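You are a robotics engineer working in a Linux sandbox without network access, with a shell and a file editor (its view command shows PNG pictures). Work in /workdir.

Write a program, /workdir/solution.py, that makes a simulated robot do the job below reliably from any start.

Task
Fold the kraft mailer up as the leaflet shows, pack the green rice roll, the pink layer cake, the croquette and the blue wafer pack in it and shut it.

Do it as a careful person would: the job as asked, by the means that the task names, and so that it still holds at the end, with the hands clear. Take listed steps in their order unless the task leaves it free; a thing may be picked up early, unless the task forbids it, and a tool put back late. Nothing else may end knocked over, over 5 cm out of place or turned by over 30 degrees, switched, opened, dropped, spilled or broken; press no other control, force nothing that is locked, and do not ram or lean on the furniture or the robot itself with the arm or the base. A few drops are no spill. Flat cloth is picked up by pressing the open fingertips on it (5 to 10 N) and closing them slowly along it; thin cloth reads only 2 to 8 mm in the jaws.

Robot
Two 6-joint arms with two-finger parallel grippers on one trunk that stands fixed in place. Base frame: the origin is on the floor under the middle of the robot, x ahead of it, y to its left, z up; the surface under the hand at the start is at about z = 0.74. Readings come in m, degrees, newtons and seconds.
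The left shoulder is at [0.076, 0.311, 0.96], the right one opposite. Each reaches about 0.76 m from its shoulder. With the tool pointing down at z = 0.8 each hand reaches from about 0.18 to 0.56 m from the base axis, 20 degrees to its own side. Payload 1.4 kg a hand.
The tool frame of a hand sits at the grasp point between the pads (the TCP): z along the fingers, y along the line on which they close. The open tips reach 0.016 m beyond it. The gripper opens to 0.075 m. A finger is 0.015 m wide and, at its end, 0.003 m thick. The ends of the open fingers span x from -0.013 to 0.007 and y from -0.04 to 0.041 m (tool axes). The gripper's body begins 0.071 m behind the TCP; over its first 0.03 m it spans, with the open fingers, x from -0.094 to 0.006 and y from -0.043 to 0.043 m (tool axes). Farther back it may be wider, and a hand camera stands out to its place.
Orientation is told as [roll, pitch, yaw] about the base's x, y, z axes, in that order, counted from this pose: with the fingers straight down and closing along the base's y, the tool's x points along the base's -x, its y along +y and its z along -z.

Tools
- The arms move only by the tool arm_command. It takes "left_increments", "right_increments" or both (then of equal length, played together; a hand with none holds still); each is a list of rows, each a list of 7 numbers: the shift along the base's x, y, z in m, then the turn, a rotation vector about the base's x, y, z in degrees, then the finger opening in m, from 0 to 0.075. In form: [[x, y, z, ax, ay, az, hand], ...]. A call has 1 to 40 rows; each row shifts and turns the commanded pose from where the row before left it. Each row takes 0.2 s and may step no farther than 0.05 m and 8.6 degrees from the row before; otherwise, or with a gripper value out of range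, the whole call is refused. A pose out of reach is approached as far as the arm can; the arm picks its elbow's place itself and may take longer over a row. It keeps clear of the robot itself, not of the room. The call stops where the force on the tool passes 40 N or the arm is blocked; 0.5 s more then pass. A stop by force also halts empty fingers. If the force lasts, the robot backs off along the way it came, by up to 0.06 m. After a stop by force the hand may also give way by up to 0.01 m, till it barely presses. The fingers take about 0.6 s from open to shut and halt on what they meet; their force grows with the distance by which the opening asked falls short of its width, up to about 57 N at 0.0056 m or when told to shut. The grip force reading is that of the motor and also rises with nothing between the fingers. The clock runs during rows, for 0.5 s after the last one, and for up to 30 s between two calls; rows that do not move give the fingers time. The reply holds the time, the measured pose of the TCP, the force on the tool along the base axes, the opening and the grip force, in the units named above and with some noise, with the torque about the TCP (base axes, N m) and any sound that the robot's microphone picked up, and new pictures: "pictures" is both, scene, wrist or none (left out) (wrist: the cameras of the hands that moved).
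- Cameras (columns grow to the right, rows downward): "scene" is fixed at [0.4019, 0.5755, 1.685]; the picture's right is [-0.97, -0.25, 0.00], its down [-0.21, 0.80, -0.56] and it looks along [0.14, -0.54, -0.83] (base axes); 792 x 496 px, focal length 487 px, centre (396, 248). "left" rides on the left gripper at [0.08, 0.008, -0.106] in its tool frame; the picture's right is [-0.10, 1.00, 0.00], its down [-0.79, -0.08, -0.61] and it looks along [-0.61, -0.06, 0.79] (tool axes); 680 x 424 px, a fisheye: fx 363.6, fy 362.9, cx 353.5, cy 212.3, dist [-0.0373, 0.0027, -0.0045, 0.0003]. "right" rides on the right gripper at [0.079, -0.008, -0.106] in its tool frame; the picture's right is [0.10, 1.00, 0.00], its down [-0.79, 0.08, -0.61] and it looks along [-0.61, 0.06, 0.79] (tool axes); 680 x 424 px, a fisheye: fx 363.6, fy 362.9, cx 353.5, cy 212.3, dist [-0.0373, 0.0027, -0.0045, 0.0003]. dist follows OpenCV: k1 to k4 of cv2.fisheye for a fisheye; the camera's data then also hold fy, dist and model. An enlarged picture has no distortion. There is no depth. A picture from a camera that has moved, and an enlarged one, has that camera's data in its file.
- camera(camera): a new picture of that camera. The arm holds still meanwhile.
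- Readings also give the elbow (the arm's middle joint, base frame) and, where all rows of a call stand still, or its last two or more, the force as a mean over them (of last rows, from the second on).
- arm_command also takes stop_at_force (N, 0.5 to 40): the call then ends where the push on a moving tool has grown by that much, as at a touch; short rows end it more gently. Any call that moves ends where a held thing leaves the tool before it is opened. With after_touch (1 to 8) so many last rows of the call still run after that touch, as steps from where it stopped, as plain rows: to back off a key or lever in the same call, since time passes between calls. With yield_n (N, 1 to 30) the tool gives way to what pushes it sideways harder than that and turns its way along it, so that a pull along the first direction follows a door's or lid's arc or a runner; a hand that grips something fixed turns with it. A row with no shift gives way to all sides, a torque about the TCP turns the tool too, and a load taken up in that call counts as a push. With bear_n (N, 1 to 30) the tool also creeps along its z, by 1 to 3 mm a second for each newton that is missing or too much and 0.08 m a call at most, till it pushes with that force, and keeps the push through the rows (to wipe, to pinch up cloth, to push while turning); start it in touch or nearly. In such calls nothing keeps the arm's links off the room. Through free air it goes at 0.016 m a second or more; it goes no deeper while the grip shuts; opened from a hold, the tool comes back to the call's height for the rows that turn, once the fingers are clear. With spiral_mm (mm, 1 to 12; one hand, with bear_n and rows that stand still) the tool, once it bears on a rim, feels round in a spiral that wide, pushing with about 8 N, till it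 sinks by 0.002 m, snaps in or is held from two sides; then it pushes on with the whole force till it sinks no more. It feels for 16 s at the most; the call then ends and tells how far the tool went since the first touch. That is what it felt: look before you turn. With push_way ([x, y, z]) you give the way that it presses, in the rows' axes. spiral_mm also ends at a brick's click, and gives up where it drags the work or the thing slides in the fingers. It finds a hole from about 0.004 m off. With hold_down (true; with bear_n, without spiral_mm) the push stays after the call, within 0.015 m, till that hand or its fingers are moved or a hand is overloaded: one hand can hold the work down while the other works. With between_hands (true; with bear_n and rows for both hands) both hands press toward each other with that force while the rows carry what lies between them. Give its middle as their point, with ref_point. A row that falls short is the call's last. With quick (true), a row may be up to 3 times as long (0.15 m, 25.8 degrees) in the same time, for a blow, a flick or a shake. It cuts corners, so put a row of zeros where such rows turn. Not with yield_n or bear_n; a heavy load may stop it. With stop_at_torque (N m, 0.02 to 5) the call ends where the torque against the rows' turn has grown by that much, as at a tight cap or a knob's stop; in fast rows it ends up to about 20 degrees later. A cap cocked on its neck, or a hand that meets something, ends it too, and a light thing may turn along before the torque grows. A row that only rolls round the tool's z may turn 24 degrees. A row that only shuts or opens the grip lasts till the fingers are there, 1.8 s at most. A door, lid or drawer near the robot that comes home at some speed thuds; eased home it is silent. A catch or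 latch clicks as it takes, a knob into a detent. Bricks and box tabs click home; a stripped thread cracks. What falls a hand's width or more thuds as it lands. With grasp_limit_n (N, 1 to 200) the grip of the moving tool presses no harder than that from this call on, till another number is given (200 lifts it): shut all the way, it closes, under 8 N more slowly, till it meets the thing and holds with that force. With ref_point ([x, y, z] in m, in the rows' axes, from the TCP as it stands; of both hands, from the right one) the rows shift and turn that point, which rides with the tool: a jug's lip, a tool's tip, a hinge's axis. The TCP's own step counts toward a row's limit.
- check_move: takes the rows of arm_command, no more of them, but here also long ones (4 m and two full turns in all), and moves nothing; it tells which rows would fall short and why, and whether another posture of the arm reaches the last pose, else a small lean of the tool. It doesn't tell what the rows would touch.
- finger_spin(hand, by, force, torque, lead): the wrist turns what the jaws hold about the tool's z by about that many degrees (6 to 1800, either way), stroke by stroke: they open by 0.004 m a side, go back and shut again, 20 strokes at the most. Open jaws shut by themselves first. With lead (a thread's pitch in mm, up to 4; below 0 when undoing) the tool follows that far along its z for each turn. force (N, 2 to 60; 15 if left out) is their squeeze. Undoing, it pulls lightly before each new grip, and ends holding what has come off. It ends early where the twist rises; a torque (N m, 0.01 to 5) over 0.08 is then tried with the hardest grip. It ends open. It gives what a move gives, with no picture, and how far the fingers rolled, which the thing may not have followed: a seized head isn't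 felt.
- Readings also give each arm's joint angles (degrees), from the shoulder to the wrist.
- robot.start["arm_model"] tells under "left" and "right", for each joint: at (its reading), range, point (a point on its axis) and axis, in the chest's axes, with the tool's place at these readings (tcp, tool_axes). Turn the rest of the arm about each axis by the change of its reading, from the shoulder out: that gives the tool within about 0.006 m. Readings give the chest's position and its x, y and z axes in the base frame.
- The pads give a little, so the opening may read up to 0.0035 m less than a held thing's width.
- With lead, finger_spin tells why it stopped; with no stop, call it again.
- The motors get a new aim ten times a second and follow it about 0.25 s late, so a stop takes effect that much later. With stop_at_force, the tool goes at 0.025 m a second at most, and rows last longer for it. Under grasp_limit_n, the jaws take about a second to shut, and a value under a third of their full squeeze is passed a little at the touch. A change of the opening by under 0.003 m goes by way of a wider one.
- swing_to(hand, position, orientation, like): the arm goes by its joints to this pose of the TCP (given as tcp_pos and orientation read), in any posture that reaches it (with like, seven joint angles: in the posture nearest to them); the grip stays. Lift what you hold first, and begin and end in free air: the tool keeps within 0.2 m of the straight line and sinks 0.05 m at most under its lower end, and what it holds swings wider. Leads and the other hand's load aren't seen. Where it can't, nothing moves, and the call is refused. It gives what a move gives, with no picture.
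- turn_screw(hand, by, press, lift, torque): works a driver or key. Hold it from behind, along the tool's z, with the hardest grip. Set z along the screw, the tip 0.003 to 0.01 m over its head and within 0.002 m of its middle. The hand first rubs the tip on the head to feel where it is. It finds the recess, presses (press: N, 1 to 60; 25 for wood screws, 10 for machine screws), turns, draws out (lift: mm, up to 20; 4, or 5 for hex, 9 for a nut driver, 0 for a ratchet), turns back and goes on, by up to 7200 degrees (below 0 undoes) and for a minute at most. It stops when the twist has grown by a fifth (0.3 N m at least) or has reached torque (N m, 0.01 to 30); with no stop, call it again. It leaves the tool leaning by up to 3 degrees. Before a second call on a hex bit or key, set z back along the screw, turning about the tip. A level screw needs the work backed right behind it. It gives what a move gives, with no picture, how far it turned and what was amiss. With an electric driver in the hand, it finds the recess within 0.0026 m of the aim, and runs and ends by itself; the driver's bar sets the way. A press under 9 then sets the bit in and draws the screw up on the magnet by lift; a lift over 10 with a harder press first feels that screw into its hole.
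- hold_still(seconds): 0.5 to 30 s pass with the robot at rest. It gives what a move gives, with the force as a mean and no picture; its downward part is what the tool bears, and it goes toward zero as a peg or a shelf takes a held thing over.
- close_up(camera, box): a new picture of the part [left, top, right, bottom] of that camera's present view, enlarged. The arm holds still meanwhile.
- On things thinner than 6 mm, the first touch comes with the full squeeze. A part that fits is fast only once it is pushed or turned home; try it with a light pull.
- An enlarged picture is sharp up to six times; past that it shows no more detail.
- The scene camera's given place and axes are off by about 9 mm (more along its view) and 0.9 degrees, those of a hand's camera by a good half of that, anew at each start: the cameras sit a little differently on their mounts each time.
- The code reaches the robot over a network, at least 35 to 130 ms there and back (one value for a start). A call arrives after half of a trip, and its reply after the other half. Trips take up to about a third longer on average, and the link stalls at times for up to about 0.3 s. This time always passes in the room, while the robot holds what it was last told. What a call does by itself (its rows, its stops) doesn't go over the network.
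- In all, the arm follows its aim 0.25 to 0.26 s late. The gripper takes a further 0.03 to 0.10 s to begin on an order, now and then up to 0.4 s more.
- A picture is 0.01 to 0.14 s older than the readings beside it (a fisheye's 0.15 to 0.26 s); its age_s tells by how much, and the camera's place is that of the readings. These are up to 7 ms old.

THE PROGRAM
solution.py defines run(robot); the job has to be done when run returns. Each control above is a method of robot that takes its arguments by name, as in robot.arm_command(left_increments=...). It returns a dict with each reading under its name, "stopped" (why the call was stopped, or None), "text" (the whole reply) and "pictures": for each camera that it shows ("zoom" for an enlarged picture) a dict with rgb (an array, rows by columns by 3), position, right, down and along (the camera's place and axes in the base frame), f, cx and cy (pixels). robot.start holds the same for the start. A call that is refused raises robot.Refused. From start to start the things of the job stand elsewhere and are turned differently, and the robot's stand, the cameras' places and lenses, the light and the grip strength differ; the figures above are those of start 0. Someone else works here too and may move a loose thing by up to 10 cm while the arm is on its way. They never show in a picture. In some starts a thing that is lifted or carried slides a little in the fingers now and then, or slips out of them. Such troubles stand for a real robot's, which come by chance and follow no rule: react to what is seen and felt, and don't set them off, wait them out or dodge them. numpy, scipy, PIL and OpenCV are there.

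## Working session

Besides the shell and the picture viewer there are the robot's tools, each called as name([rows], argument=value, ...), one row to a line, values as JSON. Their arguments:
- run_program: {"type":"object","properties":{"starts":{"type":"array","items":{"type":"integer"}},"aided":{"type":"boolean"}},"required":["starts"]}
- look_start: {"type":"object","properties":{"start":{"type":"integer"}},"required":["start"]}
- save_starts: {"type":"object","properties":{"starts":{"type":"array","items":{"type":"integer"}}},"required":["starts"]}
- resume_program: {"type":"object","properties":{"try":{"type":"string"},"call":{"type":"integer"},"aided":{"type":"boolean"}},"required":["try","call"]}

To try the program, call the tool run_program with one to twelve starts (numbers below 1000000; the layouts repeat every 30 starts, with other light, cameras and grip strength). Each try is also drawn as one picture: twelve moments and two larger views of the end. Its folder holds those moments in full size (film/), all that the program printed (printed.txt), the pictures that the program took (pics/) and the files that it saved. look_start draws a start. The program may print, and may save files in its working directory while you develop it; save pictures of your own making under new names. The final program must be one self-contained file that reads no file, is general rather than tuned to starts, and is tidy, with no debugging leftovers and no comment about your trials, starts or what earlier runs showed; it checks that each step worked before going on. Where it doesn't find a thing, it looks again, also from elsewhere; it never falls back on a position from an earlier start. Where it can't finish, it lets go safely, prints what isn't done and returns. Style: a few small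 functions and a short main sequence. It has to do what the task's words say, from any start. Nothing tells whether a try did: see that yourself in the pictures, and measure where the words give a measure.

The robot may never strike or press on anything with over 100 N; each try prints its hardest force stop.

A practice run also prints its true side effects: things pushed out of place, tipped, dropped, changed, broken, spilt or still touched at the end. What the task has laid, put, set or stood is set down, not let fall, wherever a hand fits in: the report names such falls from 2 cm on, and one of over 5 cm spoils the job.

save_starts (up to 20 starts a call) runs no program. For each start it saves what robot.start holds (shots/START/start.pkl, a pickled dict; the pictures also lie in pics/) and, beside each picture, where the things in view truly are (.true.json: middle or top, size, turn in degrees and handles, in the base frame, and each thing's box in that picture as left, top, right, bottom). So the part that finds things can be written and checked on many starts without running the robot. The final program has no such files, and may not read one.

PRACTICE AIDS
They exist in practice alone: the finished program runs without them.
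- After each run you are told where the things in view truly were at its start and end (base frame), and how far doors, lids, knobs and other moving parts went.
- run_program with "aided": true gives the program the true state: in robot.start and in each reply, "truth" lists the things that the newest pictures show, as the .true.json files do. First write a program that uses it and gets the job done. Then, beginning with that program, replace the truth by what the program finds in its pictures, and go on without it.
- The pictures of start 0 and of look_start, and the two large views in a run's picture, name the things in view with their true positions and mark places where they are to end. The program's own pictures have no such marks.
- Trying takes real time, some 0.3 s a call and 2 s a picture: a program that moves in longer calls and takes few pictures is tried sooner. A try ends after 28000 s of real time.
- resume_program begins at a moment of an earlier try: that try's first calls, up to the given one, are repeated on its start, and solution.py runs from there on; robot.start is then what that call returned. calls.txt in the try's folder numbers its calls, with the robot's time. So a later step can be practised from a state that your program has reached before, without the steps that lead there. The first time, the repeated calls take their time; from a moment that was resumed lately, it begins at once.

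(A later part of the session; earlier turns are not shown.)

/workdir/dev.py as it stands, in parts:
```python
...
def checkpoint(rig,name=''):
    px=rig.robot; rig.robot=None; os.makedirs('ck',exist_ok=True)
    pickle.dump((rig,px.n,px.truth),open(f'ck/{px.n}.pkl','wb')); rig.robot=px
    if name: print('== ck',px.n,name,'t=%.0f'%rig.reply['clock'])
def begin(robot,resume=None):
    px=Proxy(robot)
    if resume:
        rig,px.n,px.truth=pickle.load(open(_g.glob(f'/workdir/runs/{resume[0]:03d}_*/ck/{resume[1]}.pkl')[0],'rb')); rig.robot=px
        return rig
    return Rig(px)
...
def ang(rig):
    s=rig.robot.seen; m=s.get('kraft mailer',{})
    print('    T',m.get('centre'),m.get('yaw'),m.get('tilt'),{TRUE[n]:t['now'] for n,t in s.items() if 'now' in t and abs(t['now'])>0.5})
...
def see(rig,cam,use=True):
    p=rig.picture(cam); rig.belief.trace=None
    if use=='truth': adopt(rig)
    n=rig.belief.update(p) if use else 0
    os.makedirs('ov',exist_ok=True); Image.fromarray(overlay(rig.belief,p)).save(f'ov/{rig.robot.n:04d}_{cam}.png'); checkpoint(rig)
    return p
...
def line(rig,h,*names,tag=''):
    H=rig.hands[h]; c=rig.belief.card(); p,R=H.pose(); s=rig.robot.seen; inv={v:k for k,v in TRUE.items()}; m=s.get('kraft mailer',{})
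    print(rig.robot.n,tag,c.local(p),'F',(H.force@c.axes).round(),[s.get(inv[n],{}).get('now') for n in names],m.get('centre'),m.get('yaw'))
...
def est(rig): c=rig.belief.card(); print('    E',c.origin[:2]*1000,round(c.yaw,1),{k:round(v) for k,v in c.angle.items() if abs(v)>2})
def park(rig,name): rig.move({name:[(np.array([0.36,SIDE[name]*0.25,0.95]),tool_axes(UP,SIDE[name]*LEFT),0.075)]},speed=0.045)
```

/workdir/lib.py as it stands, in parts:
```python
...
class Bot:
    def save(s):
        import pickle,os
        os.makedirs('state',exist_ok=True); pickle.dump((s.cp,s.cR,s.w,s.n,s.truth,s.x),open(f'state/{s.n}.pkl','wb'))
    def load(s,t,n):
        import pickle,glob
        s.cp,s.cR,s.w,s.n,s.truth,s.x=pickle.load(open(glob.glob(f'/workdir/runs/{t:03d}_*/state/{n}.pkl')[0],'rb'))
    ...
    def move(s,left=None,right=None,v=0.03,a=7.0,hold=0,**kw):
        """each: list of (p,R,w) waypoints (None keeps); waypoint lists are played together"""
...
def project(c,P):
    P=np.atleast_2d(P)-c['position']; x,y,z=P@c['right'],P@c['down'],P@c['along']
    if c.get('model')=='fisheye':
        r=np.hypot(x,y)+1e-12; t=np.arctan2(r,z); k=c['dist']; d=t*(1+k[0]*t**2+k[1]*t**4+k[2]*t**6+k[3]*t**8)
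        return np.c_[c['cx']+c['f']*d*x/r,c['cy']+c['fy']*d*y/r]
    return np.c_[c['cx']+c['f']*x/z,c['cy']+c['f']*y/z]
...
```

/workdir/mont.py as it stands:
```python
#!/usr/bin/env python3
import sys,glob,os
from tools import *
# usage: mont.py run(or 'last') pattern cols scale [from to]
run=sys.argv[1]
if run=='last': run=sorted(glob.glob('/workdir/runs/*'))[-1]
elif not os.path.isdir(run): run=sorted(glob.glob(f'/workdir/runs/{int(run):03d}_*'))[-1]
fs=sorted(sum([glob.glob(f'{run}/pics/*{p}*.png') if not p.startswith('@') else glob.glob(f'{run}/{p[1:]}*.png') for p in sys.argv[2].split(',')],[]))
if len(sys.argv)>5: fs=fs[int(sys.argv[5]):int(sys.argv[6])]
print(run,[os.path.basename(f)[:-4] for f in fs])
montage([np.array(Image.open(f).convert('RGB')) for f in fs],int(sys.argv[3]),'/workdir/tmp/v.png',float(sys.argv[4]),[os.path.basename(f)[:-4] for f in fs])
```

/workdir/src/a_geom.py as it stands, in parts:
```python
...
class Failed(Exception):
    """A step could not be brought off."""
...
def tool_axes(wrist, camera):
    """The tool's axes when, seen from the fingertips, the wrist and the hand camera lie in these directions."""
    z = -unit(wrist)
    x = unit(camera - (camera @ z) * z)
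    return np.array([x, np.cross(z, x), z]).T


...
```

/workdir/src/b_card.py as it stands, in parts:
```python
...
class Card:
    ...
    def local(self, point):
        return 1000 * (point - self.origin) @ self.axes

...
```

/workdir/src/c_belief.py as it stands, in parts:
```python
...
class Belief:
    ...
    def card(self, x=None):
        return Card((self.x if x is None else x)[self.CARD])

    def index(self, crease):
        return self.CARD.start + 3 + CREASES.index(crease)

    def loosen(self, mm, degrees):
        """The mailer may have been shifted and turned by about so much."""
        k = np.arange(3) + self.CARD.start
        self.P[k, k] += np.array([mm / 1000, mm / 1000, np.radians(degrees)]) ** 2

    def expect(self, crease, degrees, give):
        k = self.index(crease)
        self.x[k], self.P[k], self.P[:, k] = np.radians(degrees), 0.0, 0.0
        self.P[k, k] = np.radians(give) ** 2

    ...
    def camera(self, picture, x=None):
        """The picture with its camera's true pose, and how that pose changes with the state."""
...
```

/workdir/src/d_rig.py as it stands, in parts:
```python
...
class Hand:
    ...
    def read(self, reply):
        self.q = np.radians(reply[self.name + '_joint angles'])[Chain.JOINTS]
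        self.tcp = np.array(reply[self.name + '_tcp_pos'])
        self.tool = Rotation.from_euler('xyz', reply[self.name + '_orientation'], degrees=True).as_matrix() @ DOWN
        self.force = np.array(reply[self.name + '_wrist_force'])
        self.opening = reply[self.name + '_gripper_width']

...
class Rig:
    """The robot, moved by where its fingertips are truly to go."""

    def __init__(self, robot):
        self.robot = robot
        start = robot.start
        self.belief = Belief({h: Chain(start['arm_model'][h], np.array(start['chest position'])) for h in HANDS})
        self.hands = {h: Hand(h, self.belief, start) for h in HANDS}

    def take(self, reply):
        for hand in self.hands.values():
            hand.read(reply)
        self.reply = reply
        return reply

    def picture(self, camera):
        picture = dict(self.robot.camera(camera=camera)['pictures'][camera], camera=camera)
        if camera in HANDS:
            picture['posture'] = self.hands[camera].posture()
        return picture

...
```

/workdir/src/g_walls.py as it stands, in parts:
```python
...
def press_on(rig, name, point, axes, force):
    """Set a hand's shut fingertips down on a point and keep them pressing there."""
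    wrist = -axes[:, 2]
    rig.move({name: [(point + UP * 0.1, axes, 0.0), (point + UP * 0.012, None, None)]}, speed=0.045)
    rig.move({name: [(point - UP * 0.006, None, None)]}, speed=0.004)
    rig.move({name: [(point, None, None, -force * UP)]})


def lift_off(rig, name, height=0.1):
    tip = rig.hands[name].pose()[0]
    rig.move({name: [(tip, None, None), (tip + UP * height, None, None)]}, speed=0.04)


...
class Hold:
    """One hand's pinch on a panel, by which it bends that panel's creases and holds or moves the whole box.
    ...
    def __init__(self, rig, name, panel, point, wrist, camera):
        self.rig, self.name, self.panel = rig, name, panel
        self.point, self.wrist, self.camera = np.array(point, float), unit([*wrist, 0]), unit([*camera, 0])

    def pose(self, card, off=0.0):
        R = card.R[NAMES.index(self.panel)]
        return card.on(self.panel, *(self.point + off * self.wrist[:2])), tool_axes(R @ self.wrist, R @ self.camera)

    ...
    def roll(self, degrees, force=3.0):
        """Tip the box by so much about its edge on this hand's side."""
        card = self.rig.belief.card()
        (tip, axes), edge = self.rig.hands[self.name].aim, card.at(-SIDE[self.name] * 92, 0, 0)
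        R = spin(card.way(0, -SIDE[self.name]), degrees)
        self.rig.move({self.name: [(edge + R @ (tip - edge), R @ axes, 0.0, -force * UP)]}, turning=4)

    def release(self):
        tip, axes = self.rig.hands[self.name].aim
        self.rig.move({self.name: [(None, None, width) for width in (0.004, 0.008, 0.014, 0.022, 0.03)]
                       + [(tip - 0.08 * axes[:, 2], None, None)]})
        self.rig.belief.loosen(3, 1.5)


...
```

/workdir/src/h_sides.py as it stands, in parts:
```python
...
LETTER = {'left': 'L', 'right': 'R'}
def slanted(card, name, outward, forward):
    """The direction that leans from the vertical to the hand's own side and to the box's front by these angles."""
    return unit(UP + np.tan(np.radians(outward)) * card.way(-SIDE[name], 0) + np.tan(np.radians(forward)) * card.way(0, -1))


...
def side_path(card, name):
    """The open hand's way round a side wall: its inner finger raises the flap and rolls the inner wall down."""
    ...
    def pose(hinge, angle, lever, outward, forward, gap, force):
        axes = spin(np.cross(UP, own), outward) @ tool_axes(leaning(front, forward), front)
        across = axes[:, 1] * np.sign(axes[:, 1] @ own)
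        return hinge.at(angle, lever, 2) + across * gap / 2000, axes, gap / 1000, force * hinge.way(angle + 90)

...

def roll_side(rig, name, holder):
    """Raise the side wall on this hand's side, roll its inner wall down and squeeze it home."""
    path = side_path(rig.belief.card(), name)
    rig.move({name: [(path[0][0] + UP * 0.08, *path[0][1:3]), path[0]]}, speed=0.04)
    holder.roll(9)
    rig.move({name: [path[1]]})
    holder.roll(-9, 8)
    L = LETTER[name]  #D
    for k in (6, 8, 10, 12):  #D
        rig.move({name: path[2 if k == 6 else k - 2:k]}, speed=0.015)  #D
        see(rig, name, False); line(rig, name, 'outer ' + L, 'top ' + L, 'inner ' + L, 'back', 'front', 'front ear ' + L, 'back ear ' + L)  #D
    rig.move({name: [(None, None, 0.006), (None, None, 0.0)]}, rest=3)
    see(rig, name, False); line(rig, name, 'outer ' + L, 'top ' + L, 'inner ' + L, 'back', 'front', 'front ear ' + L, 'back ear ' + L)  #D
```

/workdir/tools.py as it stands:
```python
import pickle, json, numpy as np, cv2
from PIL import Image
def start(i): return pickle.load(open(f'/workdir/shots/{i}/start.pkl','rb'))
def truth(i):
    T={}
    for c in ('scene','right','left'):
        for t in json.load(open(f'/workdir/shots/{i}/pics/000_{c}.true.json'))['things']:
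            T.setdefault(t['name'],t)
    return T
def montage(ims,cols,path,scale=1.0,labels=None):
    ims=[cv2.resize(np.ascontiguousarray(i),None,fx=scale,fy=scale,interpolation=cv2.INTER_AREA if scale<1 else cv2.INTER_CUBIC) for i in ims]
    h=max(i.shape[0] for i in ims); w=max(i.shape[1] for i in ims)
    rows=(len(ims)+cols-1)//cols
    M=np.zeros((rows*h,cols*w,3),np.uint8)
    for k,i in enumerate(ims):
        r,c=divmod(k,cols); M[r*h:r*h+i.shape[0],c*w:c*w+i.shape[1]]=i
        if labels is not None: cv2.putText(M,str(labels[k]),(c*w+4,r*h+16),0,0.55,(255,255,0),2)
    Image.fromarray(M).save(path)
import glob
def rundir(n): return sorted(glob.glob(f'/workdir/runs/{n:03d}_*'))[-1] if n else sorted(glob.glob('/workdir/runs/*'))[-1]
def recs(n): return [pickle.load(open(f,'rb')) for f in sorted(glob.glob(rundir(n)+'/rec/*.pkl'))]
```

```bash
cd /workdir; python3 - <<'EOF'
import pickle
for n in (146,148,150,152):
    r=pickle.load(open(f'runs/053_start15/rec/{n:04d}.pkl','rb'))
    print(n,[k for k in r if not k.startswith(('left','right'))]); 
    if n in (150,): print(r['text'])
    for t in pickle.load(open(f'runs/053_start15/rec/{n+1:04d}.pkl','rb'))['truth']:
        if 'right inner' in t['name'] or 'right wall top' in t['name'] or t['name']=='kraft mailer': print('   ',t)
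EOF
python3 mont.py 53 right 2 1.2 -4 100
```

```text
146 ['stopped', 'text', 'clock', 'chest position', 'chest axes', 'truth', 'pictures', 'call', 'kw']
    {'name': 'kraft mailer', 'centre': [0.444, 0.003, 0.741], 'size': [0.183, 0.116, 0.002], 'yaw': -88.0, 'tilt': 0, 'foot_top_z': [0.74, 0.742]}
    {'name': 'kraft mailer right wall top', 'centre': [0.447, -0.088, 0.803], 'moves': 'turns', 'axis': [-1.0, -0.03, 0.0], 'pivot': [0.447, -0.09, 0.803], 'now': 100.5, 'shut_open': [90.0, 0.0]}
    {'name': 'kraft mailer right inner wall', 'centre': [0.446, -0.062, 0.783], 'handles': [[0.445, -0.044, 0.769]], 'moves': 'turns', 'axis': [-1.0, -0.03, 0.0], 'pivot': [0.447, -0.086, 0.802], 'now': 29.0, 'shut_open': [90.0, 0.0]}
148 ['stopped', 'text', 'clock', 'chest position', 'chest axes', 'truth', 'pictures', 'call', 'kw']
    {'name': 'kraft mailer', 'centre': [0.444, 0.003, 0.741], 'size': [0.183, 0.116, 0.002], 'yaw': -88.0, 'tilt': 0, 'foot_top_z': [0.74, 0.742]}
    {'name': 'kraft mailer right inner wall', 'centre': [0.446, -0.078, 0.773], 'handles': [[0.446, -0.073, 0.751]], 'moves': 'turns', 'axis': [-1.0, -0.03, 0.0], 'pivot': [0.447, -0.084, 0.803], 'now': 80.9, 'shut_open': [90.0, 0.0]}
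    {'name': 'kraft mailer right wall top', 'centre': [0.447, -0.087, 0.803], 'moves': 'turns', 'axis': [-1.0, -0.03, 0.0], 'pivot': [0.447, -0.089, 0.803], 'now': 87.1, 'shut_open': [90.0, 0.0]}
150 ['stopped', 'text', 'clock', 'chest position', 'chest axes', 'truth', 'pictures', 'call', 'kw']
clock: 256.4
left_tcp_pos: [0.4463, 0.0834, 0.786]
left_orientation: [-5.1, -47.5, 4.7]
left_wrist_force: [-0.6, 2.4, 7.7]
left_mean force: [-0.55, 2.24, 6.96]
left_wrist_torque: [-0.07, 0.01, -0.02]
left_gripper_width: 0.0012
left_grip_force: 52.3
left_joint angles: [35.6, 31.3, 0.0, 125.1, -19.0, 114.1, 28.6]
left_elbow: [0.1891, 0.2062, 1.1838]
right_tcp_pos: [0.4198, -0.0776, 0.7865]
right_orientation: [0.4, -28.5, -2.5]
right_wrist_force: [-2.6, -1.0, 2.8]
right_mean force: [-1.75, -1.62, 2.75]
right_wrist_torque: [0.09, 0.12, 0.01]
right_gripper_width: 0.0064
right_grip_force: 16.1
right_joint angles: [34.9, 33.1, 0.0, 109.8, 13.5, 106.5, 33.9]
right_elbow: [0.1956, -0.205, 1.1804]
right joints allow a turn about the tool's z of: [80.0, -50.0]
chest position: [-0.0001, -0.0002, 0.96]
chest axes: [[1.0, 0.0, 0.0001], [0.0, 1.0, 0.0], [-0.0001, 0.0, 1.0]]
    {'name': 'kraft mailer', 'centre': [0.445, 0.002, 0.741], 'size': [0.183, 0.116, 0.002], 'yaw': -89.0, 'tilt': 0, 'foot_top_z': [0.74, 0.742]}
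    {'name': 'kraft mailer right inner wall', 'centre': [0.446, -0.085, 0.774], 'handles': [[0.446, -0.085, 0.751]], 'moves': 'turns', 'axis': [-1.0, -0.02, 0.0], 'pivot': [0.446, -0.085, 0.804], 'now': 104.1, 'shut_open': [90.0, 0.0]}
    {'name': 'kraft mailer right wall top', 'centre': [0.446, -0.087, 0.804], 'moves': 'turns', 'axis': [-1.0, -0.02, 0.0], 'pivot': [0.446, -0.09, 0.803], 'now': 76.2, 'shut_open': [90.0, 0.0]}
152 ['stopped', 'text', 'clock', 'chest position', 'chest axes', 'truth', 'pictures', 'call', 'kw']
    {'name': 'kraft mailer', 'centre': [0.445, 0.002, 0.741], 'size': [0.183, 0.116, 0.002], 'yaw': -89.0, 'tilt': 0, 'foot_top_z': [0.74, 0.742]}
    {'name': 'kraft mailer right inner wall', 'centre': [0.446, -0.085, 0.774], 'handles': [[0.446, -0.084, 0.751]], 'moves': 'turns', 'axis': [-1.0, -0.02, 0.0], 'pivot': [0.446, -0.085, 0.804], 'now': 101.5, 'shut_open': [90.0, 0.0]}
    {'name': 'kraft mailer right wall top', 'centre': [0.446, -0.087, 0.804], 'moves': 'turns', 'axis': [-1.0, -0.02, 0.0], 'pivot': [0.446, -0.09, 0.803], 'now': 77.7, 'shut_open': [90.0, 0.0]}
/workdir/runs/053_start15 ['178_right', '180_right', '182_right', '185_right']
```

View /workdir/tmp/v.png

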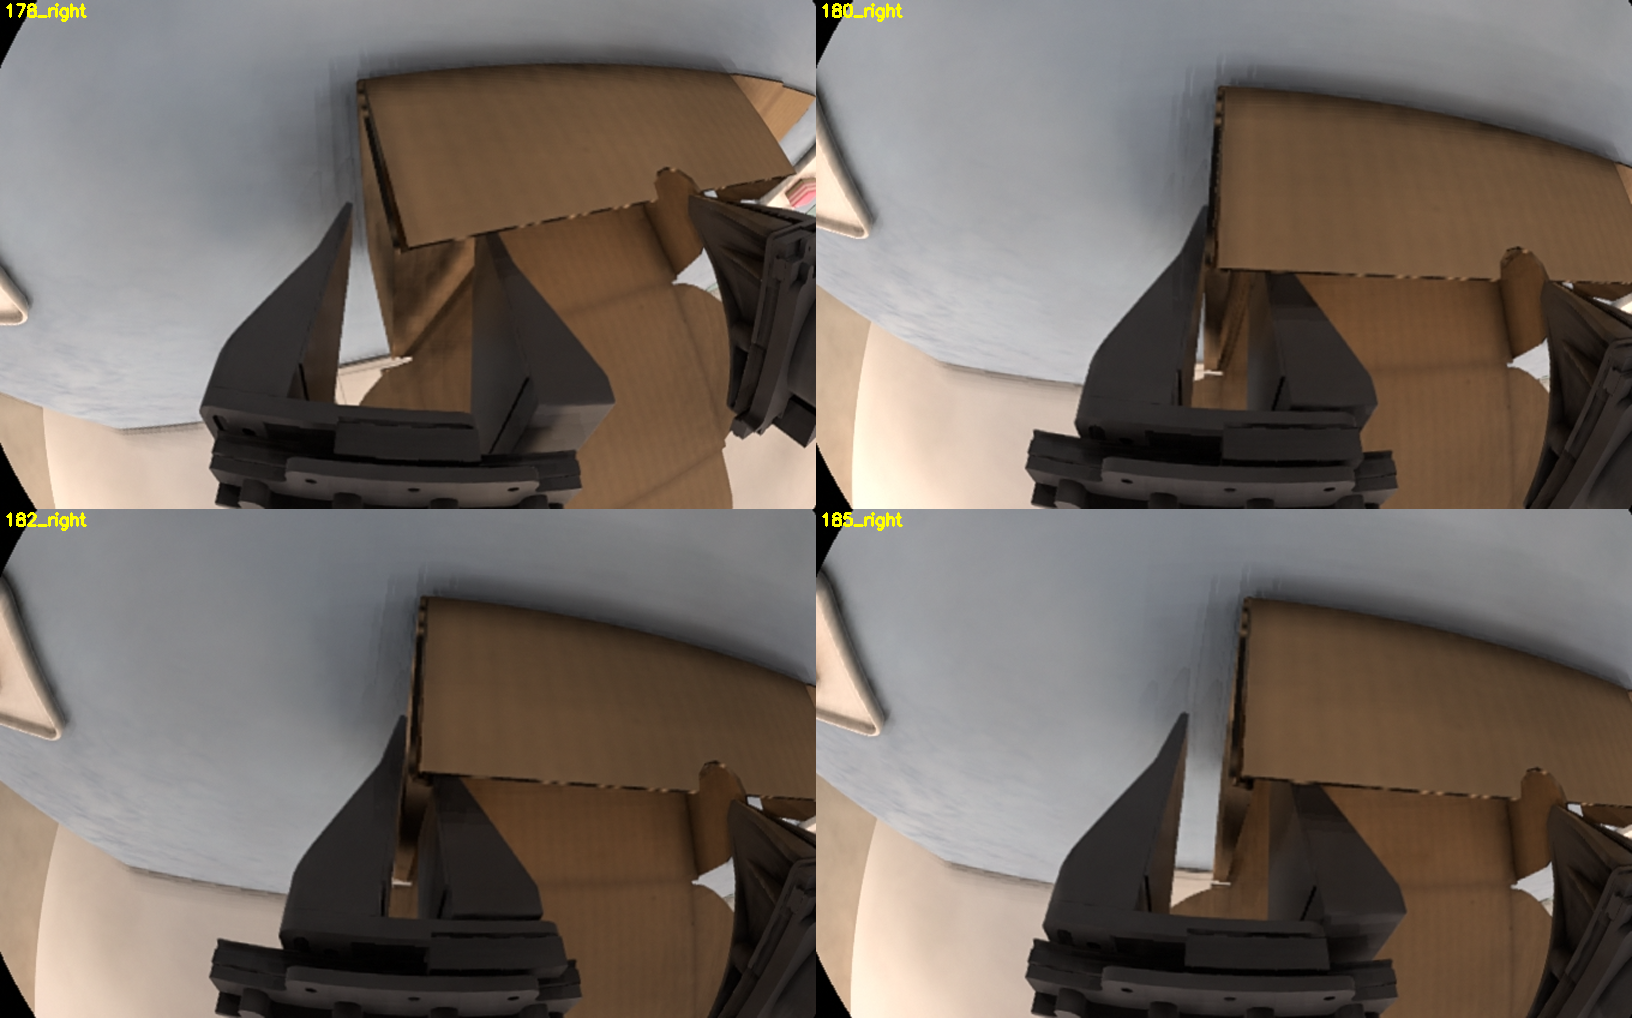

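```bash
cd /workdir; cat > solution.py <<'EOF'
import sys
sys.path.insert(0,'/workdir')
from dev import *
def run(robot):
    rig=begin(robot,(53,153)); b=rig.belief
    for n,a in (('outer R',90),('top R',78),('inner R',102)): b.expect(n,a,1)
    c=b.card()
    def st(tag): see(rig,'right',False); line(rig,'right','outer R','top R','inner R','back','front','front ear R','back ear R',tag='%s w%.1f'%(tag,1000*rig.hands['right'].opening))
    tip=rig.hands['right'].aim[0]
    rig.move({'right':[(tip+UP*0.07,None,None)]})
    rig.move({'right':[(c.at(90,-10,110),tool_axes(slanted(c,'right',10,15),c.way(-1,-0.6)),0.07)]},rest=1)
    b.loosen(4,1); see(rig,'right'); c=b.card(); ang(rig)
    cam=b.camera(rig.picture('right'))[0]; x,y=project(cam,c.at(86,0,10)); print(x,y)
    rig.robot.close_up(camera='right',box=[int(x-110),int(y-70),int(x+110),int(y+70)])
    press_on(rig,'right',c.at(89,-10,64),tool_axes(slanted(c,'right',0,10),c.way(1,0)),8); st('8')
    for f in (15,25):
        rig.move({'right':[(None,None,0.0,-f*UP)]},rest=2); st('press %d'%f)
    lift_off(rig,'right',0.04); st('off')
EOF
```

```text
(no output)
```

resume_program(try="053_start15", call=153, aided=true)

```text
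start 15: the program ran to its end; ended at 274 s after 15 calls; force stops 0; side effects: order box left back ear is still touched; order box flap is still touched; order box right dust is still touched; picture: runs/054_start15/film.png
truly, at the start (base frame, m): kraft mailer middle [0.432, 0.083, 0.741], turned -72.0 degrees; green rice roll middle [0.443, 0.393, 0.754], turned -84.0 degrees; kraft mailer inside top [0.436, 0.085, 0.742], turned -72.0 degrees; pink layer cake middle [0.523, 0.396, 0.754], turned -93.0 degrees; croquette middle [0.41, -0.343, 0.754], turned 159.0 degrees; blue wafer pack middle [0.385, -0.419, 0.753], turned 168.0 degrees; kraft mailer left outer wall middle [0.394, 0.2, 0.741], turned to -0.0 degrees (shut 90.0, open 0.0); kraft mailer left front ear middle [0.313, 0.166, 0.741], turned to -0.0 degrees (shut 90.0, open 0.0); kraft mailer left wall top middle [0.384, 0.232, 0.741], turned to 0.0 degrees (shut 90.0, open 0.0); kraft mailer left inner wall middle [0.374, 0.263, 0.741], turned to 0.0 degrees (shut 90.0, open 0.0); kraft mailer right front ear middle [0.384, -0.053, 0.741], turned to -0.0 degrees (shut 90.0, open 0.0); kraft mailer front wall middle [0.348, 0.056, 0.741], turned to 0.0 degrees (shut 90.0, open 0.0); kraft mailer left back ear middle [0.48, 0.22, 0.741], turned to 0.0 degrees (shut 90.0, open 0.0); kraft mailer back wall middle [0.517, 0.111, 0.741], turned to -0.0 degrees (shut 90.0, open 0.0); kraft mailer right wall top middle [0.48, -0.065, 0.741], turned to 0.0 degrees (shut 90.0, open 0.0); kraft mailer right inner wall middle [0.49, -0.096, 0.741], turned to 0.0 degrees (shut 90.0, open 0.0)
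truly, at the end (base frame, m): kraft mailer middle [0.4, 0.09, 0.741], turned -135.0 degrees; green rice roll middle [0.443, 0.393, 0.754], turned -84.0 degrees; kraft mailer inside top [0.402, 0.088, 0.742], turned -135.0 degrees; pink layer cake middle [0.523, 0.396, 0.754], turned -93.0 degrees; croquette middle [0.41, -0.343, 0.754], turned 159.0 degrees; blue wafer pack middle [0.385, -0.419, 0.753], turned 168.0 degrees; kraft mailer left back ear middle [0.479, 0.109, 0.772], turned to 140.4 degrees (shut 90.0, open 0.0); kraft mailer back wall middle [0.442, 0.048, 0.772], turned to 87.3 degrees (shut 90.0, open 0.0); kraft mailer right lid wing middle [0.41, -0.068, 0.814], turned to -23.5 degrees (shut 90.0, open 0.0); kraft mailer left front ear middle [0.441, 0.176, 0.771], turned to 88.8 degrees (shut 90.0, open 0.0); kraft mailer left outer wall middle [0.486, 0.178, 0.742], turned to 0.5 degrees (shut 90.0, open 0.0); kraft mailer front wall middle [0.359, 0.131, 0.772], turned to 91.1 degrees (shut 90.0, open 0.0); kraft mailer lid middle [0.48, 0.009, 0.823], turned to -67.2 degrees (shut 90.0, open 0.0); kraft mailer left lid wing middle [0.557, 0.084, 0.824], turned to 0.4 degrees (shut 90.0, open 0.0); kraft mailer tuck flap middle [0.5, -0.01, 0.852], turned to 138.8 degrees (shut 90.0, open 0.0); kraft mailer left wall top middle [0.51, 0.201, 0.743], turned to 0.1 degrees (shut 90.0, open 0.0)
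truly, parts that move: kraft mailer left outer wall turns from 90 (shut) to 0 (open) degrees: -0 at the start, -0 to 9 on the way, 0.5 at the end; kraft mailer left front ear turns from 90 (shut) to 0 (open) degrees: -0 at the start, -70 to 171.9 on the way, 88.8 at the end; kraft mailer left wall top turns from 90 (shut) to 0 (open) degrees: 0 at the start, -0.1 to 0.1 on the way, 0.1 at the end; kraft mailer left inner wall turns from 90 (shut) to 0 (open) degrees: 0 at the start, -0.1 to 0 on the way, -0 at the end; kraft mailer right front ear turns from 90 (shut) to 0 (open) degrees: -0 at the start, -70 to 172 on the way, 89.5 at the end; kraft mailer front wall turns from 90 (shut) to 0 (open) degrees: 0 at the start, 0 to 163.5 on the way, 91.1 at the end; kraft mailer left back ear turns from 90 (shut) to 0 (open) degrees: 0 at the start, -6.4 to 172 on the way, 140.4 at the end; kraft mailer back wall turns from 90 (shut) to 0 (open) degrees: -0 at the start, -0 to 88.3 on the way, 87.3 at the end
    T [0.445, 0.002, 0.741] -89.0 0 {'back ear L': 90.7, 'front ear L': 90.0, 'top R': 78.3, 'wing R': 0.7, 'inner R': 100.9, 'outer R': 89.6, 'front ear R': 89.5}
327.5678861405911 102.78121183576297
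  ! 160 stopped in row 4 (right hand): the held thing left the tool; the commanded pose is now the measured one stopped in row 4 (right hand): the held thing left the tool; the commanded pose is now the measured one
  ! 161  right hand out of reach, approached as far as the arm can: row 2 (row 2: the arm would meet the other arm; short by 0.023 m and 1.0 degrees)
162 8 w0.2 [116.7   9.2  84.9] F [3. 1. 3.] [None, None, None, 87.3, 91.2, None, None] [0.4, 0.09, 0.741] -135.0
  ! 163  right hand out of reach, approached as far as the arm can: row 1 (row 1: the arm would meet the other arm; short by 0.022 m and 3.0 degrees)
164 press 15 w0.2 [116.9   9.2  82. ] F [3. 1. 3.] [None, None, None, 87.3, 91.2, None, None] [0.4, 0.09, 0.741] -135.0
  ! 165  right hand out of reach, approached as far as the arm can: row 1 (row 1: the arm would meet the other arm; short by 0.024 m and 3.0 degrees)
166 press 25 w0.2 [116.9   9.1  81.8] F [2. 0. 3.] [None, None, None, 87.3, 91.2, None, None] [0.4, 0.09, 0.741] -135.0
  ! 167  right hand out of reach, approached as far as the arm can: row 1 (row 1: the arm would meet the other arm; short by 0.004 m and 0.0 degrees)
168 off w0.2 [116.    9.9  79.4] F [2. 1. 3.] [None, None, None, 87.3, 91.1, None, None] [0.4, 0.09, 0.741] -135.0
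```

```bash
cd /workdir; ls runs/054_start15/pics | tail -30 | tr '\n' ' '; python3 - <<'EOF'
import pickle,numpy as np
from PIL import Image
a=pickle.load(open('runs/054_start15/rec/0157.pkl','rb'))['pictures']['right']['rgb']
z=pickle.load(open('runs/054_start15/rec/0158.pkl','rb'))['pictures']['zoom']['rgb']
print(a.shape,z.shape)
im=Image.new('RGB',(a.shape[1]+z.shape[1],max(a.shape[0],z.shape[0]))); im.paste(Image.fromarray(a),(0,0)); im.paste(Image.fromarray(z),(a.shape[1],0)); im.save('tmp/v.png')
EOF
```

```text
186_right.json 186_right.png 189_right.json 189_right.png 190_right.json 190_right.png 191_zoom.json 191_zoom.png 196_right.json 196_right.png 198_right.json 198_right.png 200_right.json 200_right.png 202_right.json 202_right.png (424, 680, 3) (680, 680, 3)
```

View /workdir/tmp/v.png

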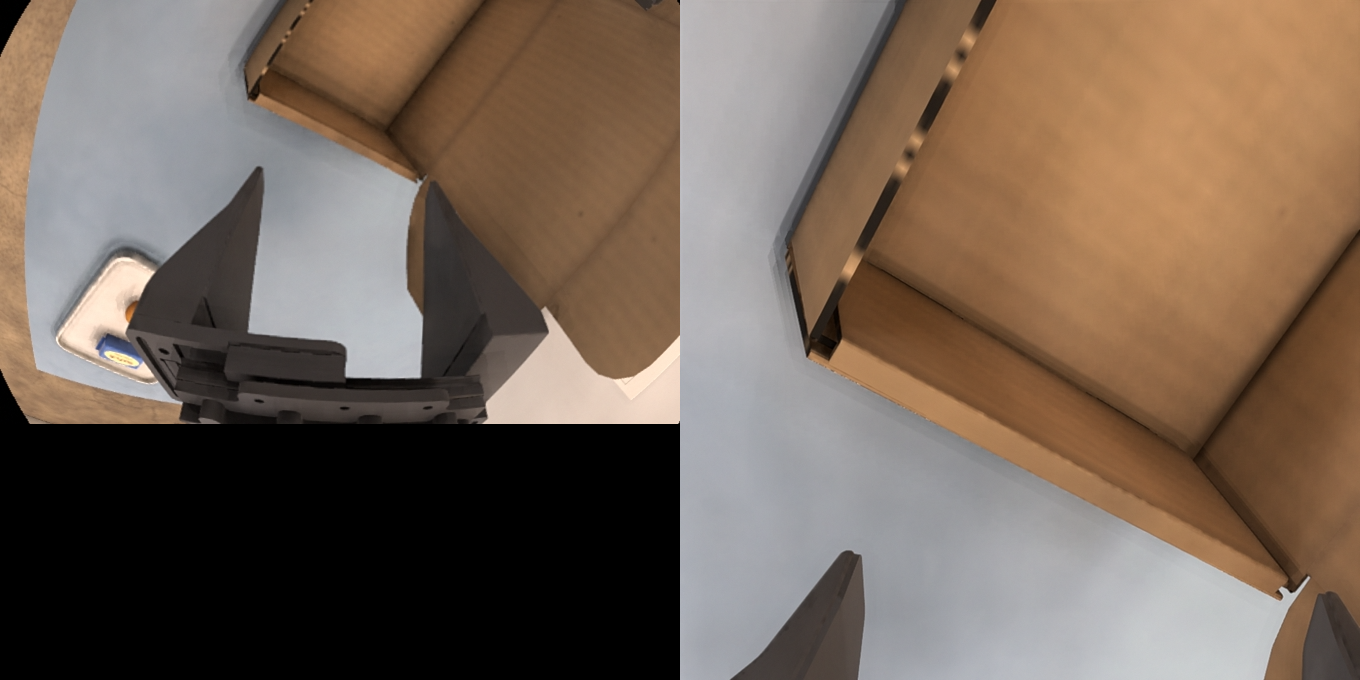

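```bash
cd /workdir; cat > solution.py <<'EOF'
import sys
sys.path.insert(0,'/workdir')
from dev import *
def run(robot):
    rig=begin(robot,(53,153)); b=rig.belief
    for n,a in (('outer R',90),('top R',78),('inner R',102)): b.expect(n,a,1)
    c=b.card(); H=rig.hands['right']
    def st(tag): see(rig,'right',False); line(rig,'right','outer R','top R','inner R','back','front','front ear R','back ear R',tag='%s w%.1f'%(tag,1000*rig.hands['right'].opening))
    rig.move({'right':[(None,None,0.015),(None,None,0.0)]},rest=6); st('shut again'); print(rig.reply['right_grip_force'])
    p,R=H.pose(); u=c.local(p)[0]
    rig.move({'right':[(None,None,0.02),(H.aim[0]+UP*0.055,None,None),(None,None,0.0)]},rest=3)
    rig.move({'right':[(c.at(u,-10,74),None,0.0)]}); rig.move({'right':[(c.at(u,-10,60),None,0.0)]},speed=0.004); st('touch')
    for f in (6,12,20):
        rig.move({'right':[(None,None,0.0,-f*UP)]},rest=2); st('press %d'%f)
    lift_off(rig,'right',0.03); st('off')
EOF
```

```text
(no output)
```

resume_program(try="053_start15", call=153, aided=true)

```text
start 15: the program ran to its end; ended at 274 s after 14 calls; force stops 0; side effects: order box left front ear is still touched; order box left back ear is still touched; picture: runs/055_start15/film.png
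truly, at the start (base frame, m): kraft mailer middle [0.432, 0.083, 0.741], turned -72.0 degrees; green rice roll middle [0.443, 0.393, 0.754], turned -84.0 degrees; kraft mailer inside top [0.436, 0.085, 0.742], turned -72.0 degrees; pink layer cake middle [0.523, 0.396, 0.754], turned -93.0 degrees; croquette middle [0.41, -0.343, 0.754], turned 159.0 degrees; blue wafer pack middle [0.385, -0.419, 0.753], turned 168.0 degrees; kraft mailer left outer wall middle [0.394, 0.2, 0.741], turned to -0.0 degrees (shut 90.0, open 0.0); kraft mailer left front ear middle [0.313, 0.166, 0.741], turned to -0.0 degrees (shut 90.0, open 0.0); kraft mailer left wall top middle [0.384, 0.232, 0.741], turned to 0.0 degrees (shut 90.0, open 0.0); kraft mailer left inner wall middle [0.374, 0.263, 0.741], turned to 0.0 degrees (shut 90.0, open 0.0); kraft mailer right front ear middle [0.384, -0.053, 0.741], turned to -0.0 degrees (shut 90.0, open 0.0); kraft mailer front wall middle [0.348, 0.056, 0.741], turned to 0.0 degrees (shut 90.0, open 0.0); kraft mailer left back ear middle [0.48, 0.22, 0.741], turned to 0.0 degrees (shut 90.0, open 0.0); kraft mailer back wall middle [0.517, 0.111, 0.741], turned to -0.0 degrees (shut 90.0, open 0.0); kraft mailer right wall top middle [0.48, -0.065, 0.741], turned to 0.0 degrees (shut 90.0, open 0.0); kraft mailer right inner wall middle [0.49, -0.096, 0.741], turned to 0.0 degrees (shut 90.0, open 0.0)
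truly, at the end (base frame, m): kraft mailer middle [0.445, 0.001, 0.741], turned -89.0 degrees; green rice roll middle [0.443, 0.393, 0.754], turned -84.0 degrees; kraft mailer inside top [0.449, 0.001, 0.742], turned -89.0 degrees; pink layer cake middle [0.523, 0.396, 0.754], turned -93.0 degrees; croquette middle [0.41, -0.343, 0.754], turned 159.0 degrees; blue wafer pack middle [0.385, -0.419, 0.753], turned 168.0 degrees; kraft mailer left back ear middle [0.476, 0.091, 0.771], turned to 90.5 degrees (shut 90.0, open 0.0); kraft mailer left front ear middle [0.41, 0.09, 0.771], turned to 89.7 degrees (shut 90.0, open 0.0); kraft mailer right wall top middle [0.447, -0.089, 0.803], turned to 94.8 degrees (shut 90.0, open 0.0); kraft mailer left outer wall middle [0.442, 0.124, 0.741], turned to 0.3 degrees (shut 90.0, open 0.0); kraft mailer right front ear middle [0.414, -0.089, 0.771], turned to 89.5 degrees (shut 90.0, open 0.0); kraft mailer left wall top middle [0.441, 0.157, 0.741], turned to 0.1 degrees (shut 90.0, open 0.0); kraft mailer right inner wall middle [0.446, -0.086, 0.772], turned to 84.5 degrees (shut 90.0, open 0.0); kraft mailer right outer wall middle [0.447, -0.091, 0.772], turned to 89.6 degrees (shut 90.0, open 0.0); kraft mailer right lid wing middle [0.509, -0.105, 0.861], turned to 0.7 degrees (shut 90.0, open 0.0); kraft mailer left lid wing middle [0.504, 0.109, 0.861], turned to 0.4 degrees (shut 90.0, open 0.0)
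truly, parts that move: kraft mailer left outer wall turns from 90 (shut) to 0 (open) degrees: -0 at the start, -0 to 0.3 on the way, 0.3 at the end; kraft mailer left front ear turns from 90 (shut) to 0 (open) degrees: -0 at the start, -0 to 89.9 on the way, 89.7 at the end; kraft mailer left wall top turns from 90 (shut) to 0 (open) degrees: 0 at the start, 0 to 0.1 on the way, 0.1 at the end; kraft mailer left inner wall turns from 90 (shut) to 0 (open) degrees: 0 at the start, 0 to 0 on the way, 0 at the end; kraft mailer right front ear turns from 90 (shut) to 0 (open) degrees: -0 at the start, -0 to 90 on the way, 89.5 at the end; kraft mailer front wall turns from 90 (shut) to 0 (open) degrees: 0 at the start, 0 to 88.7 on the way, 88.7 at the end; kraft mailer left back ear turns from 90 (shut) to 0 (open) degrees: 0 at the start, 0 to 90.7 on the way, 90.5 at the end; kraft mailer back wall turns from 90 (shut) to 0 (open) degrees: -0 at the start, -0 to 87.8 on the way, 87.8 at the end
155 shut again w5.8 [ 84.8 -11.8  27.8] F [ 1. -1.  2.] [90.3, 77.7, 102.6, 87.7, 88.7, 89.8, None] [0.445, 0.001, 0.741] -89.0
51.6
  ! 158  heard: click, click
159 touch w0.1 [ 84.7 -10.4  67.5] F [-1.  1.  8.] [90.4, 89.3, 90.1, 87.7, None, 90.0, None] [0.445, 0.001, 0.741] -89.0
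161 press 6 w0.1 [ 83.8 -11.7  66.2] F [-0. -1. 11.] [90.4, 89.3, 90.1, 87.7, None, 90.0, None] [0.445, 0.001, 0.741] -89.0
163 press 12 w0.1 [ 84.3 -11.8  64.7] F [ 2. -2. 18.] [90.4, 92.3, 88.1, 87.7, None, 90.0, None] [0.445, 0.001, 0.741] -89.0
165 press 20 w0.1 [ 84.3 -12.6  62.6] F [ 2. -5. 25.] [90.4, 95.9, 84.5, 87.7, None, 90.0, None] [0.445, 0.001, 0.741] -89.0
167 off w0.1 [ 85.  -11.7  93.2] F [-1.  0. -3.] [89.6, 94.8, 84.5, None, None, 89.5, None] [0.445, 0.001, 0.741] -89.0
```

```bash
cd /workdir; python3 - <<'EOF'
s=open('src/h_sides.py').read()
s=s[:s.index('def roll_side')]+'''def roll_side(rig, name, holder):
    """Raise the side wall on this hand's side, roll its inner wall down and press its tabs home."""
    belief, hand, L = rig.belief, rig.hands[name], LETTER[name]
    path = side_path(belief.card(), name)
    rig.move({name: [(path[0][0] + UP * 0.08, *path[0][1:3]), path[0]]}, speed=0.04)
    holder.roll(9)
    rig.move({name: [path[1]]})
    holder.roll(-9, 8)
    rig.clicks = 0
    rig.move({name: path[2:]}, speed=0.015)
    for crease in ('outer ', 'top ', 'inner '):
        belief.expect(crease + L, 90, 0.5)
    belief.loosen(4, 1.5)
    for attempt in range(4):
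        rig.move({name: [(*path[-1][:2], 0.012), (None, None, 0.0)]}, rest=4)
        see(rig, name, False); line(rig, name, 'outer ' + L, 'top ' + L, 'inner ' + L, 'back', 'front', 'front ear ' + L, 'back ear ' + L)  #D
        top = hand.pose()[0]
        top[2] = TABLE + 0.064
        rig.move({name: [(None, None, 0.02), (top + UP * 0.02, None, None), (None, None, 0.0)]}, rest=2)
        rig.move({name: [(top, None, None), (top, None, None, -(11 + 3 * attempt) * UP)]}, speed=0.004, rest=1)
        see(rig, name, False); line(rig, name, 'outer ' + L, 'top ' + L, 'inner ' + L, 'back', 'front', 'front ear ' + L, 'back ear ' + L)  #D
        rig.move({name: [(top + UP * 0.03, None, None), (None, None, 0.04)]})
        if rig.clicks >= 2:
            return
    raise Failed(f'the tabs of the {name} wall did not click home')


def side_hold(rig, name):
    u = -SIDE[name]
    return Hold(rig, name, 'outer ' + LETTER[name], (u * 124, -12, 2.5), (u, -0.55), (0, -1))
'''
open('src/h_sides.py','w').write(s)
s=open('src/g_walls.py').read()
s=s.replace("self.point, self.wrist, self.camera = np.array(point, float),","self.point, self.wrist, self.camera = np.r_[point, 0.0][:3],").replace("*(self.point + off * self.wrist[:2])","*(self.point + off * self.wrist)")
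open('src/g_walls.py','w').write(s)
s=open('src/d_rig.py').read()
s=s.replace("        self.reply = reply\n","        self.reply = reply\n        self.clicks += sum(line.count('click') for line in reply['text'].split('\\n') if line.startswith('heard'))\n")
s=s.replace('''are truly to go."""
''','''are truly to go."""
    clicks = 0
''')
open('src/d_rig.py','w').write(s)
EOF
cat > solution.py <<'EOF'
import sys
sys.path.insert(0,'/workdir')
from dev import *
def run(robot):
    rig=begin(robot,(53,137)); b=rig.belief
    e=Hold(rig,'left','back ear L',(-127,88),(-1.07,1),(-1,-1))
    roll_side(rig,'right',e)
    h=side_hold(rig,'right')
    rig.move({'right':[(*h.pose(b.card(),70),0.04)]}); see(rig,'right'); ang(rig); est(rig)
    h.take(); e.release(); b.expect('back',88,3); park(rig,'left'); see(rig,'left'); ang(rig); est(rig)
    roll_side(rig,'left',h)
    h.release(); park(rig,'left'); park(rig,'right')
    for c in ('left','right','scene'): see(rig,c)
    ang(rig); est(rig); checkpoint(rig,'walls done')
EOF
```

```text
(no output)
```

resume_program(try="053_start15", call=137, aided=true)

```text
start 15: the program crashed; ended at 285 s after 29 calls; force stops 1, the hardest at 40 N; side effects: order box left back ear is still touched; picture: runs/056_start15/film.png
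truly, at the start (base frame, m): kraft mailer middle [0.432, 0.083, 0.741], turned -72.0 degrees; green rice roll middle [0.443, 0.393, 0.754], turned -84.0 degrees; kraft mailer inside top [0.436, 0.085, 0.742], turned -72.0 degrees; pink layer cake middle [0.523, 0.396, 0.754], turned -93.0 degrees; croquette middle [0.41, -0.343, 0.754], turned 159.0 degrees; blue wafer pack middle [0.385, -0.419, 0.753], turned 168.0 degrees; kraft mailer left outer wall middle [0.394, 0.2, 0.741], turned to -0.0 degrees (shut 90.0, open 0.0); kraft mailer left front ear middle [0.313, 0.166, 0.741], turned to -0.0 degrees (shut 90.0, open 0.0); kraft mailer left wall top middle [0.384, 0.232, 0.741], turned to 0.0 degrees (shut 90.0, open 0.0); kraft mailer left inner wall middle [0.374, 0.263, 0.741], turned to 0.0 degrees (shut 90.0, open 0.0); kraft mailer right front ear middle [0.384, -0.053, 0.741], turned to -0.0 degrees (shut 90.0, open 0.0); kraft mailer front wall middle [0.348, 0.056, 0.741], turned to 0.0 degrees (shut 90.0, open 0.0); kraft mailer left back ear middle [0.48, 0.22, 0.741], turned to 0.0 degrees (shut 90.0, open 0.0); kraft mailer back wall middle [0.517, 0.111, 0.741], turned to -0.0 degrees (shut 90.0, open 0.0); kraft mailer right wall top middle [0.48, -0.065, 0.741], turned to 0.0 degrees (shut 90.0, open 0.0); kraft mailer right inner wall middle [0.49, -0.096, 0.741], turned to 0.0 degrees (shut 90.0, open 0.0)
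truly, at the end (base frame, m): kraft mailer middle [0.459, 0.001, 0.741], turned -81.0 degrees; green rice roll middle [0.443, 0.393, 0.754], turned -84.0 degrees; kraft mailer inside top [0.463, 0.001, 0.742], turned -81.0 degrees; pink layer cake middle [0.523, 0.396, 0.754], turned -93.0 degrees; croquette middle [0.41, -0.343, 0.754], turned 159.0 degrees; blue wafer pack middle [0.385, -0.419, 0.753], turned 168.0 degrees; kraft mailer left back ear middle [0.478, 0.097, 0.772], turned to 84.1 degrees (shut 90.0, open 0.0); kraft mailer left front ear middle [0.41, 0.087, 0.772], turned to 82.3 degrees (shut 90.0, open 0.0); kraft mailer left outer wall middle [0.44, 0.122, 0.741], turned to 0.2 degrees (shut 90.0, open 0.0); kraft mailer right inner wall middle [0.474, -0.099, 0.804], turned to 62.4 degrees (shut 90.0, open 0.0); kraft mailer left wall top middle [0.435, 0.155, 0.741], turned to 0.1 degrees (shut 90.0, open 0.0); kraft mailer right front ear middle [0.438, -0.093, 0.772], turned to 90.4 degrees (shut 90.0, open 0.0); kraft mailer left lid wing middle [0.504, 0.116, 0.861], turned to 0.4 degrees (shut 90.0, open 0.0); kraft mailer right outer wall middle [0.476, -0.109, 0.765], turned to 51.1 degrees (shut 90.0, open 0.0); kraft mailer right back ear middle [0.506, -0.083, 0.772], turned to 88.9 degrees (shut 90.0, open 0.0); kraft mailer right lid wing middle [0.537, -0.095, 0.861], turned to 0.7 degrees (shut 90.0, open 0.0)
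truly, parts that move: kraft mailer left outer wall turns from 90 (shut) to 0 (open) degrees: -0 at the start, -0 to 9 on the way, 0.2 at the end; kraft mailer left front ear turns from 90 (shut) to 0 (open) degrees: -0 at the start, -70 to 171.9 on the way, 82.3 at the end; kraft mailer left wall top turns from 90 (shut) to 0 (open) degrees: 0 at the start, -0.1 to 0.1 on the way, 0.1 at the end; kraft mailer left inner wall turns from 90 (shut) to 0 (open) degrees: 0 at the start, -0.1 to 0 on the way, 0 at the end; kraft mailer right front ear turns from 90 (shut) to 0 (open) degrees: -0 at the start, -70 to 172 on the way, 90.4 at the end; kraft mailer front wall turns from 90 (shut) to 0 (open) degrees: 0 at the start, 0 to 163.5 on the way, 85.7 at the end; kraft mailer left back ear turns from 90 (shut) to 0 (open) degrees: 0 at the start, -6.4 to 172 on the way, 84.1 at the end; kraft mailer back wall turns from 90 (shut) to 0 (open) degrees: -0 at the start, -0 to 88.3 on the way, 88.3 at the end
  ! 143 stopped in row 2 (left hand): the force on the tool passed its limit at 40 N (the readings are from after the stop); the commanded pose is now the measured one stopped in row 2 (left hand): the force on the tool passed its limit at 40 N (the readings are from after the stop); the commanded pose is now the measured one
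144  [ 83.2 -12.1  29.3] F [-2.  4.  0.] [90.0, 73.6, 106.7, None, 88.3, 89.6, 89.6] [0.446, 0.003, 0.741] -89.0
147  [ 82.2 -14.7  66.8] F [ 1. -1. 16.] [89.7, 73.7, 105.2, None, None, 89.5, 89.5] [0.446, 0.003, 0.741] -88.0
150  [ 85.1 -13.9  23.4] F [-0.  0.  2.] [90.1, 72.4, 107.8, None, 88.2, 89.6, 89.6] [0.446, 0.003, 0.741] -88.0
153  [ 83.8 -15.7  64.8] F [ 1. -1. 19.] [50.9, 53.1, 63.8, None, None, 90.0, 89.0] [0.445, 0.003, 0.741] -89.0
156  [71.   4.9 66.7] F [ 3. -8. 19.] [53.6, 39.6, 77.7, None, None, 109.1, 109.2] [0.457, 0.004, 0.741] -83.0
159  [69.   3.3 67.1] F [ 2. -4. 21.] [51.7, 33.0, 84.4, None, 85.7, 95.4, 94.4] [0.457, 0.003, 0.741] -83.0
162  [71.1  7.4 68.4] F [ 1. -5. 20.] [48.8, 37.8, 80.8, None, 85.8, 100.7, 99.1] [0.461, 0.003, 0.741] -80.0
165  [70.1  6.2 65.9] F [ 4. -6. 24.] [52.4, 31.3, 86.0, None, 85.7, 95.2, 94.3] [0.46, 0.002, 0.741] -81.0
Traceback (most recent call last):
  File "solution.py", line 7, in run
    roll_side(rig,'right',e)
    ~~~~~~~~~^^^^^^^^^^^^^^^
  File "/workdir/src/h_sides.py", line 70, in roll_side
    raise Failed(f'the tabs of the {name} wall did not click home')
dev.Failed: the tabs of the right wall did not click home
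```

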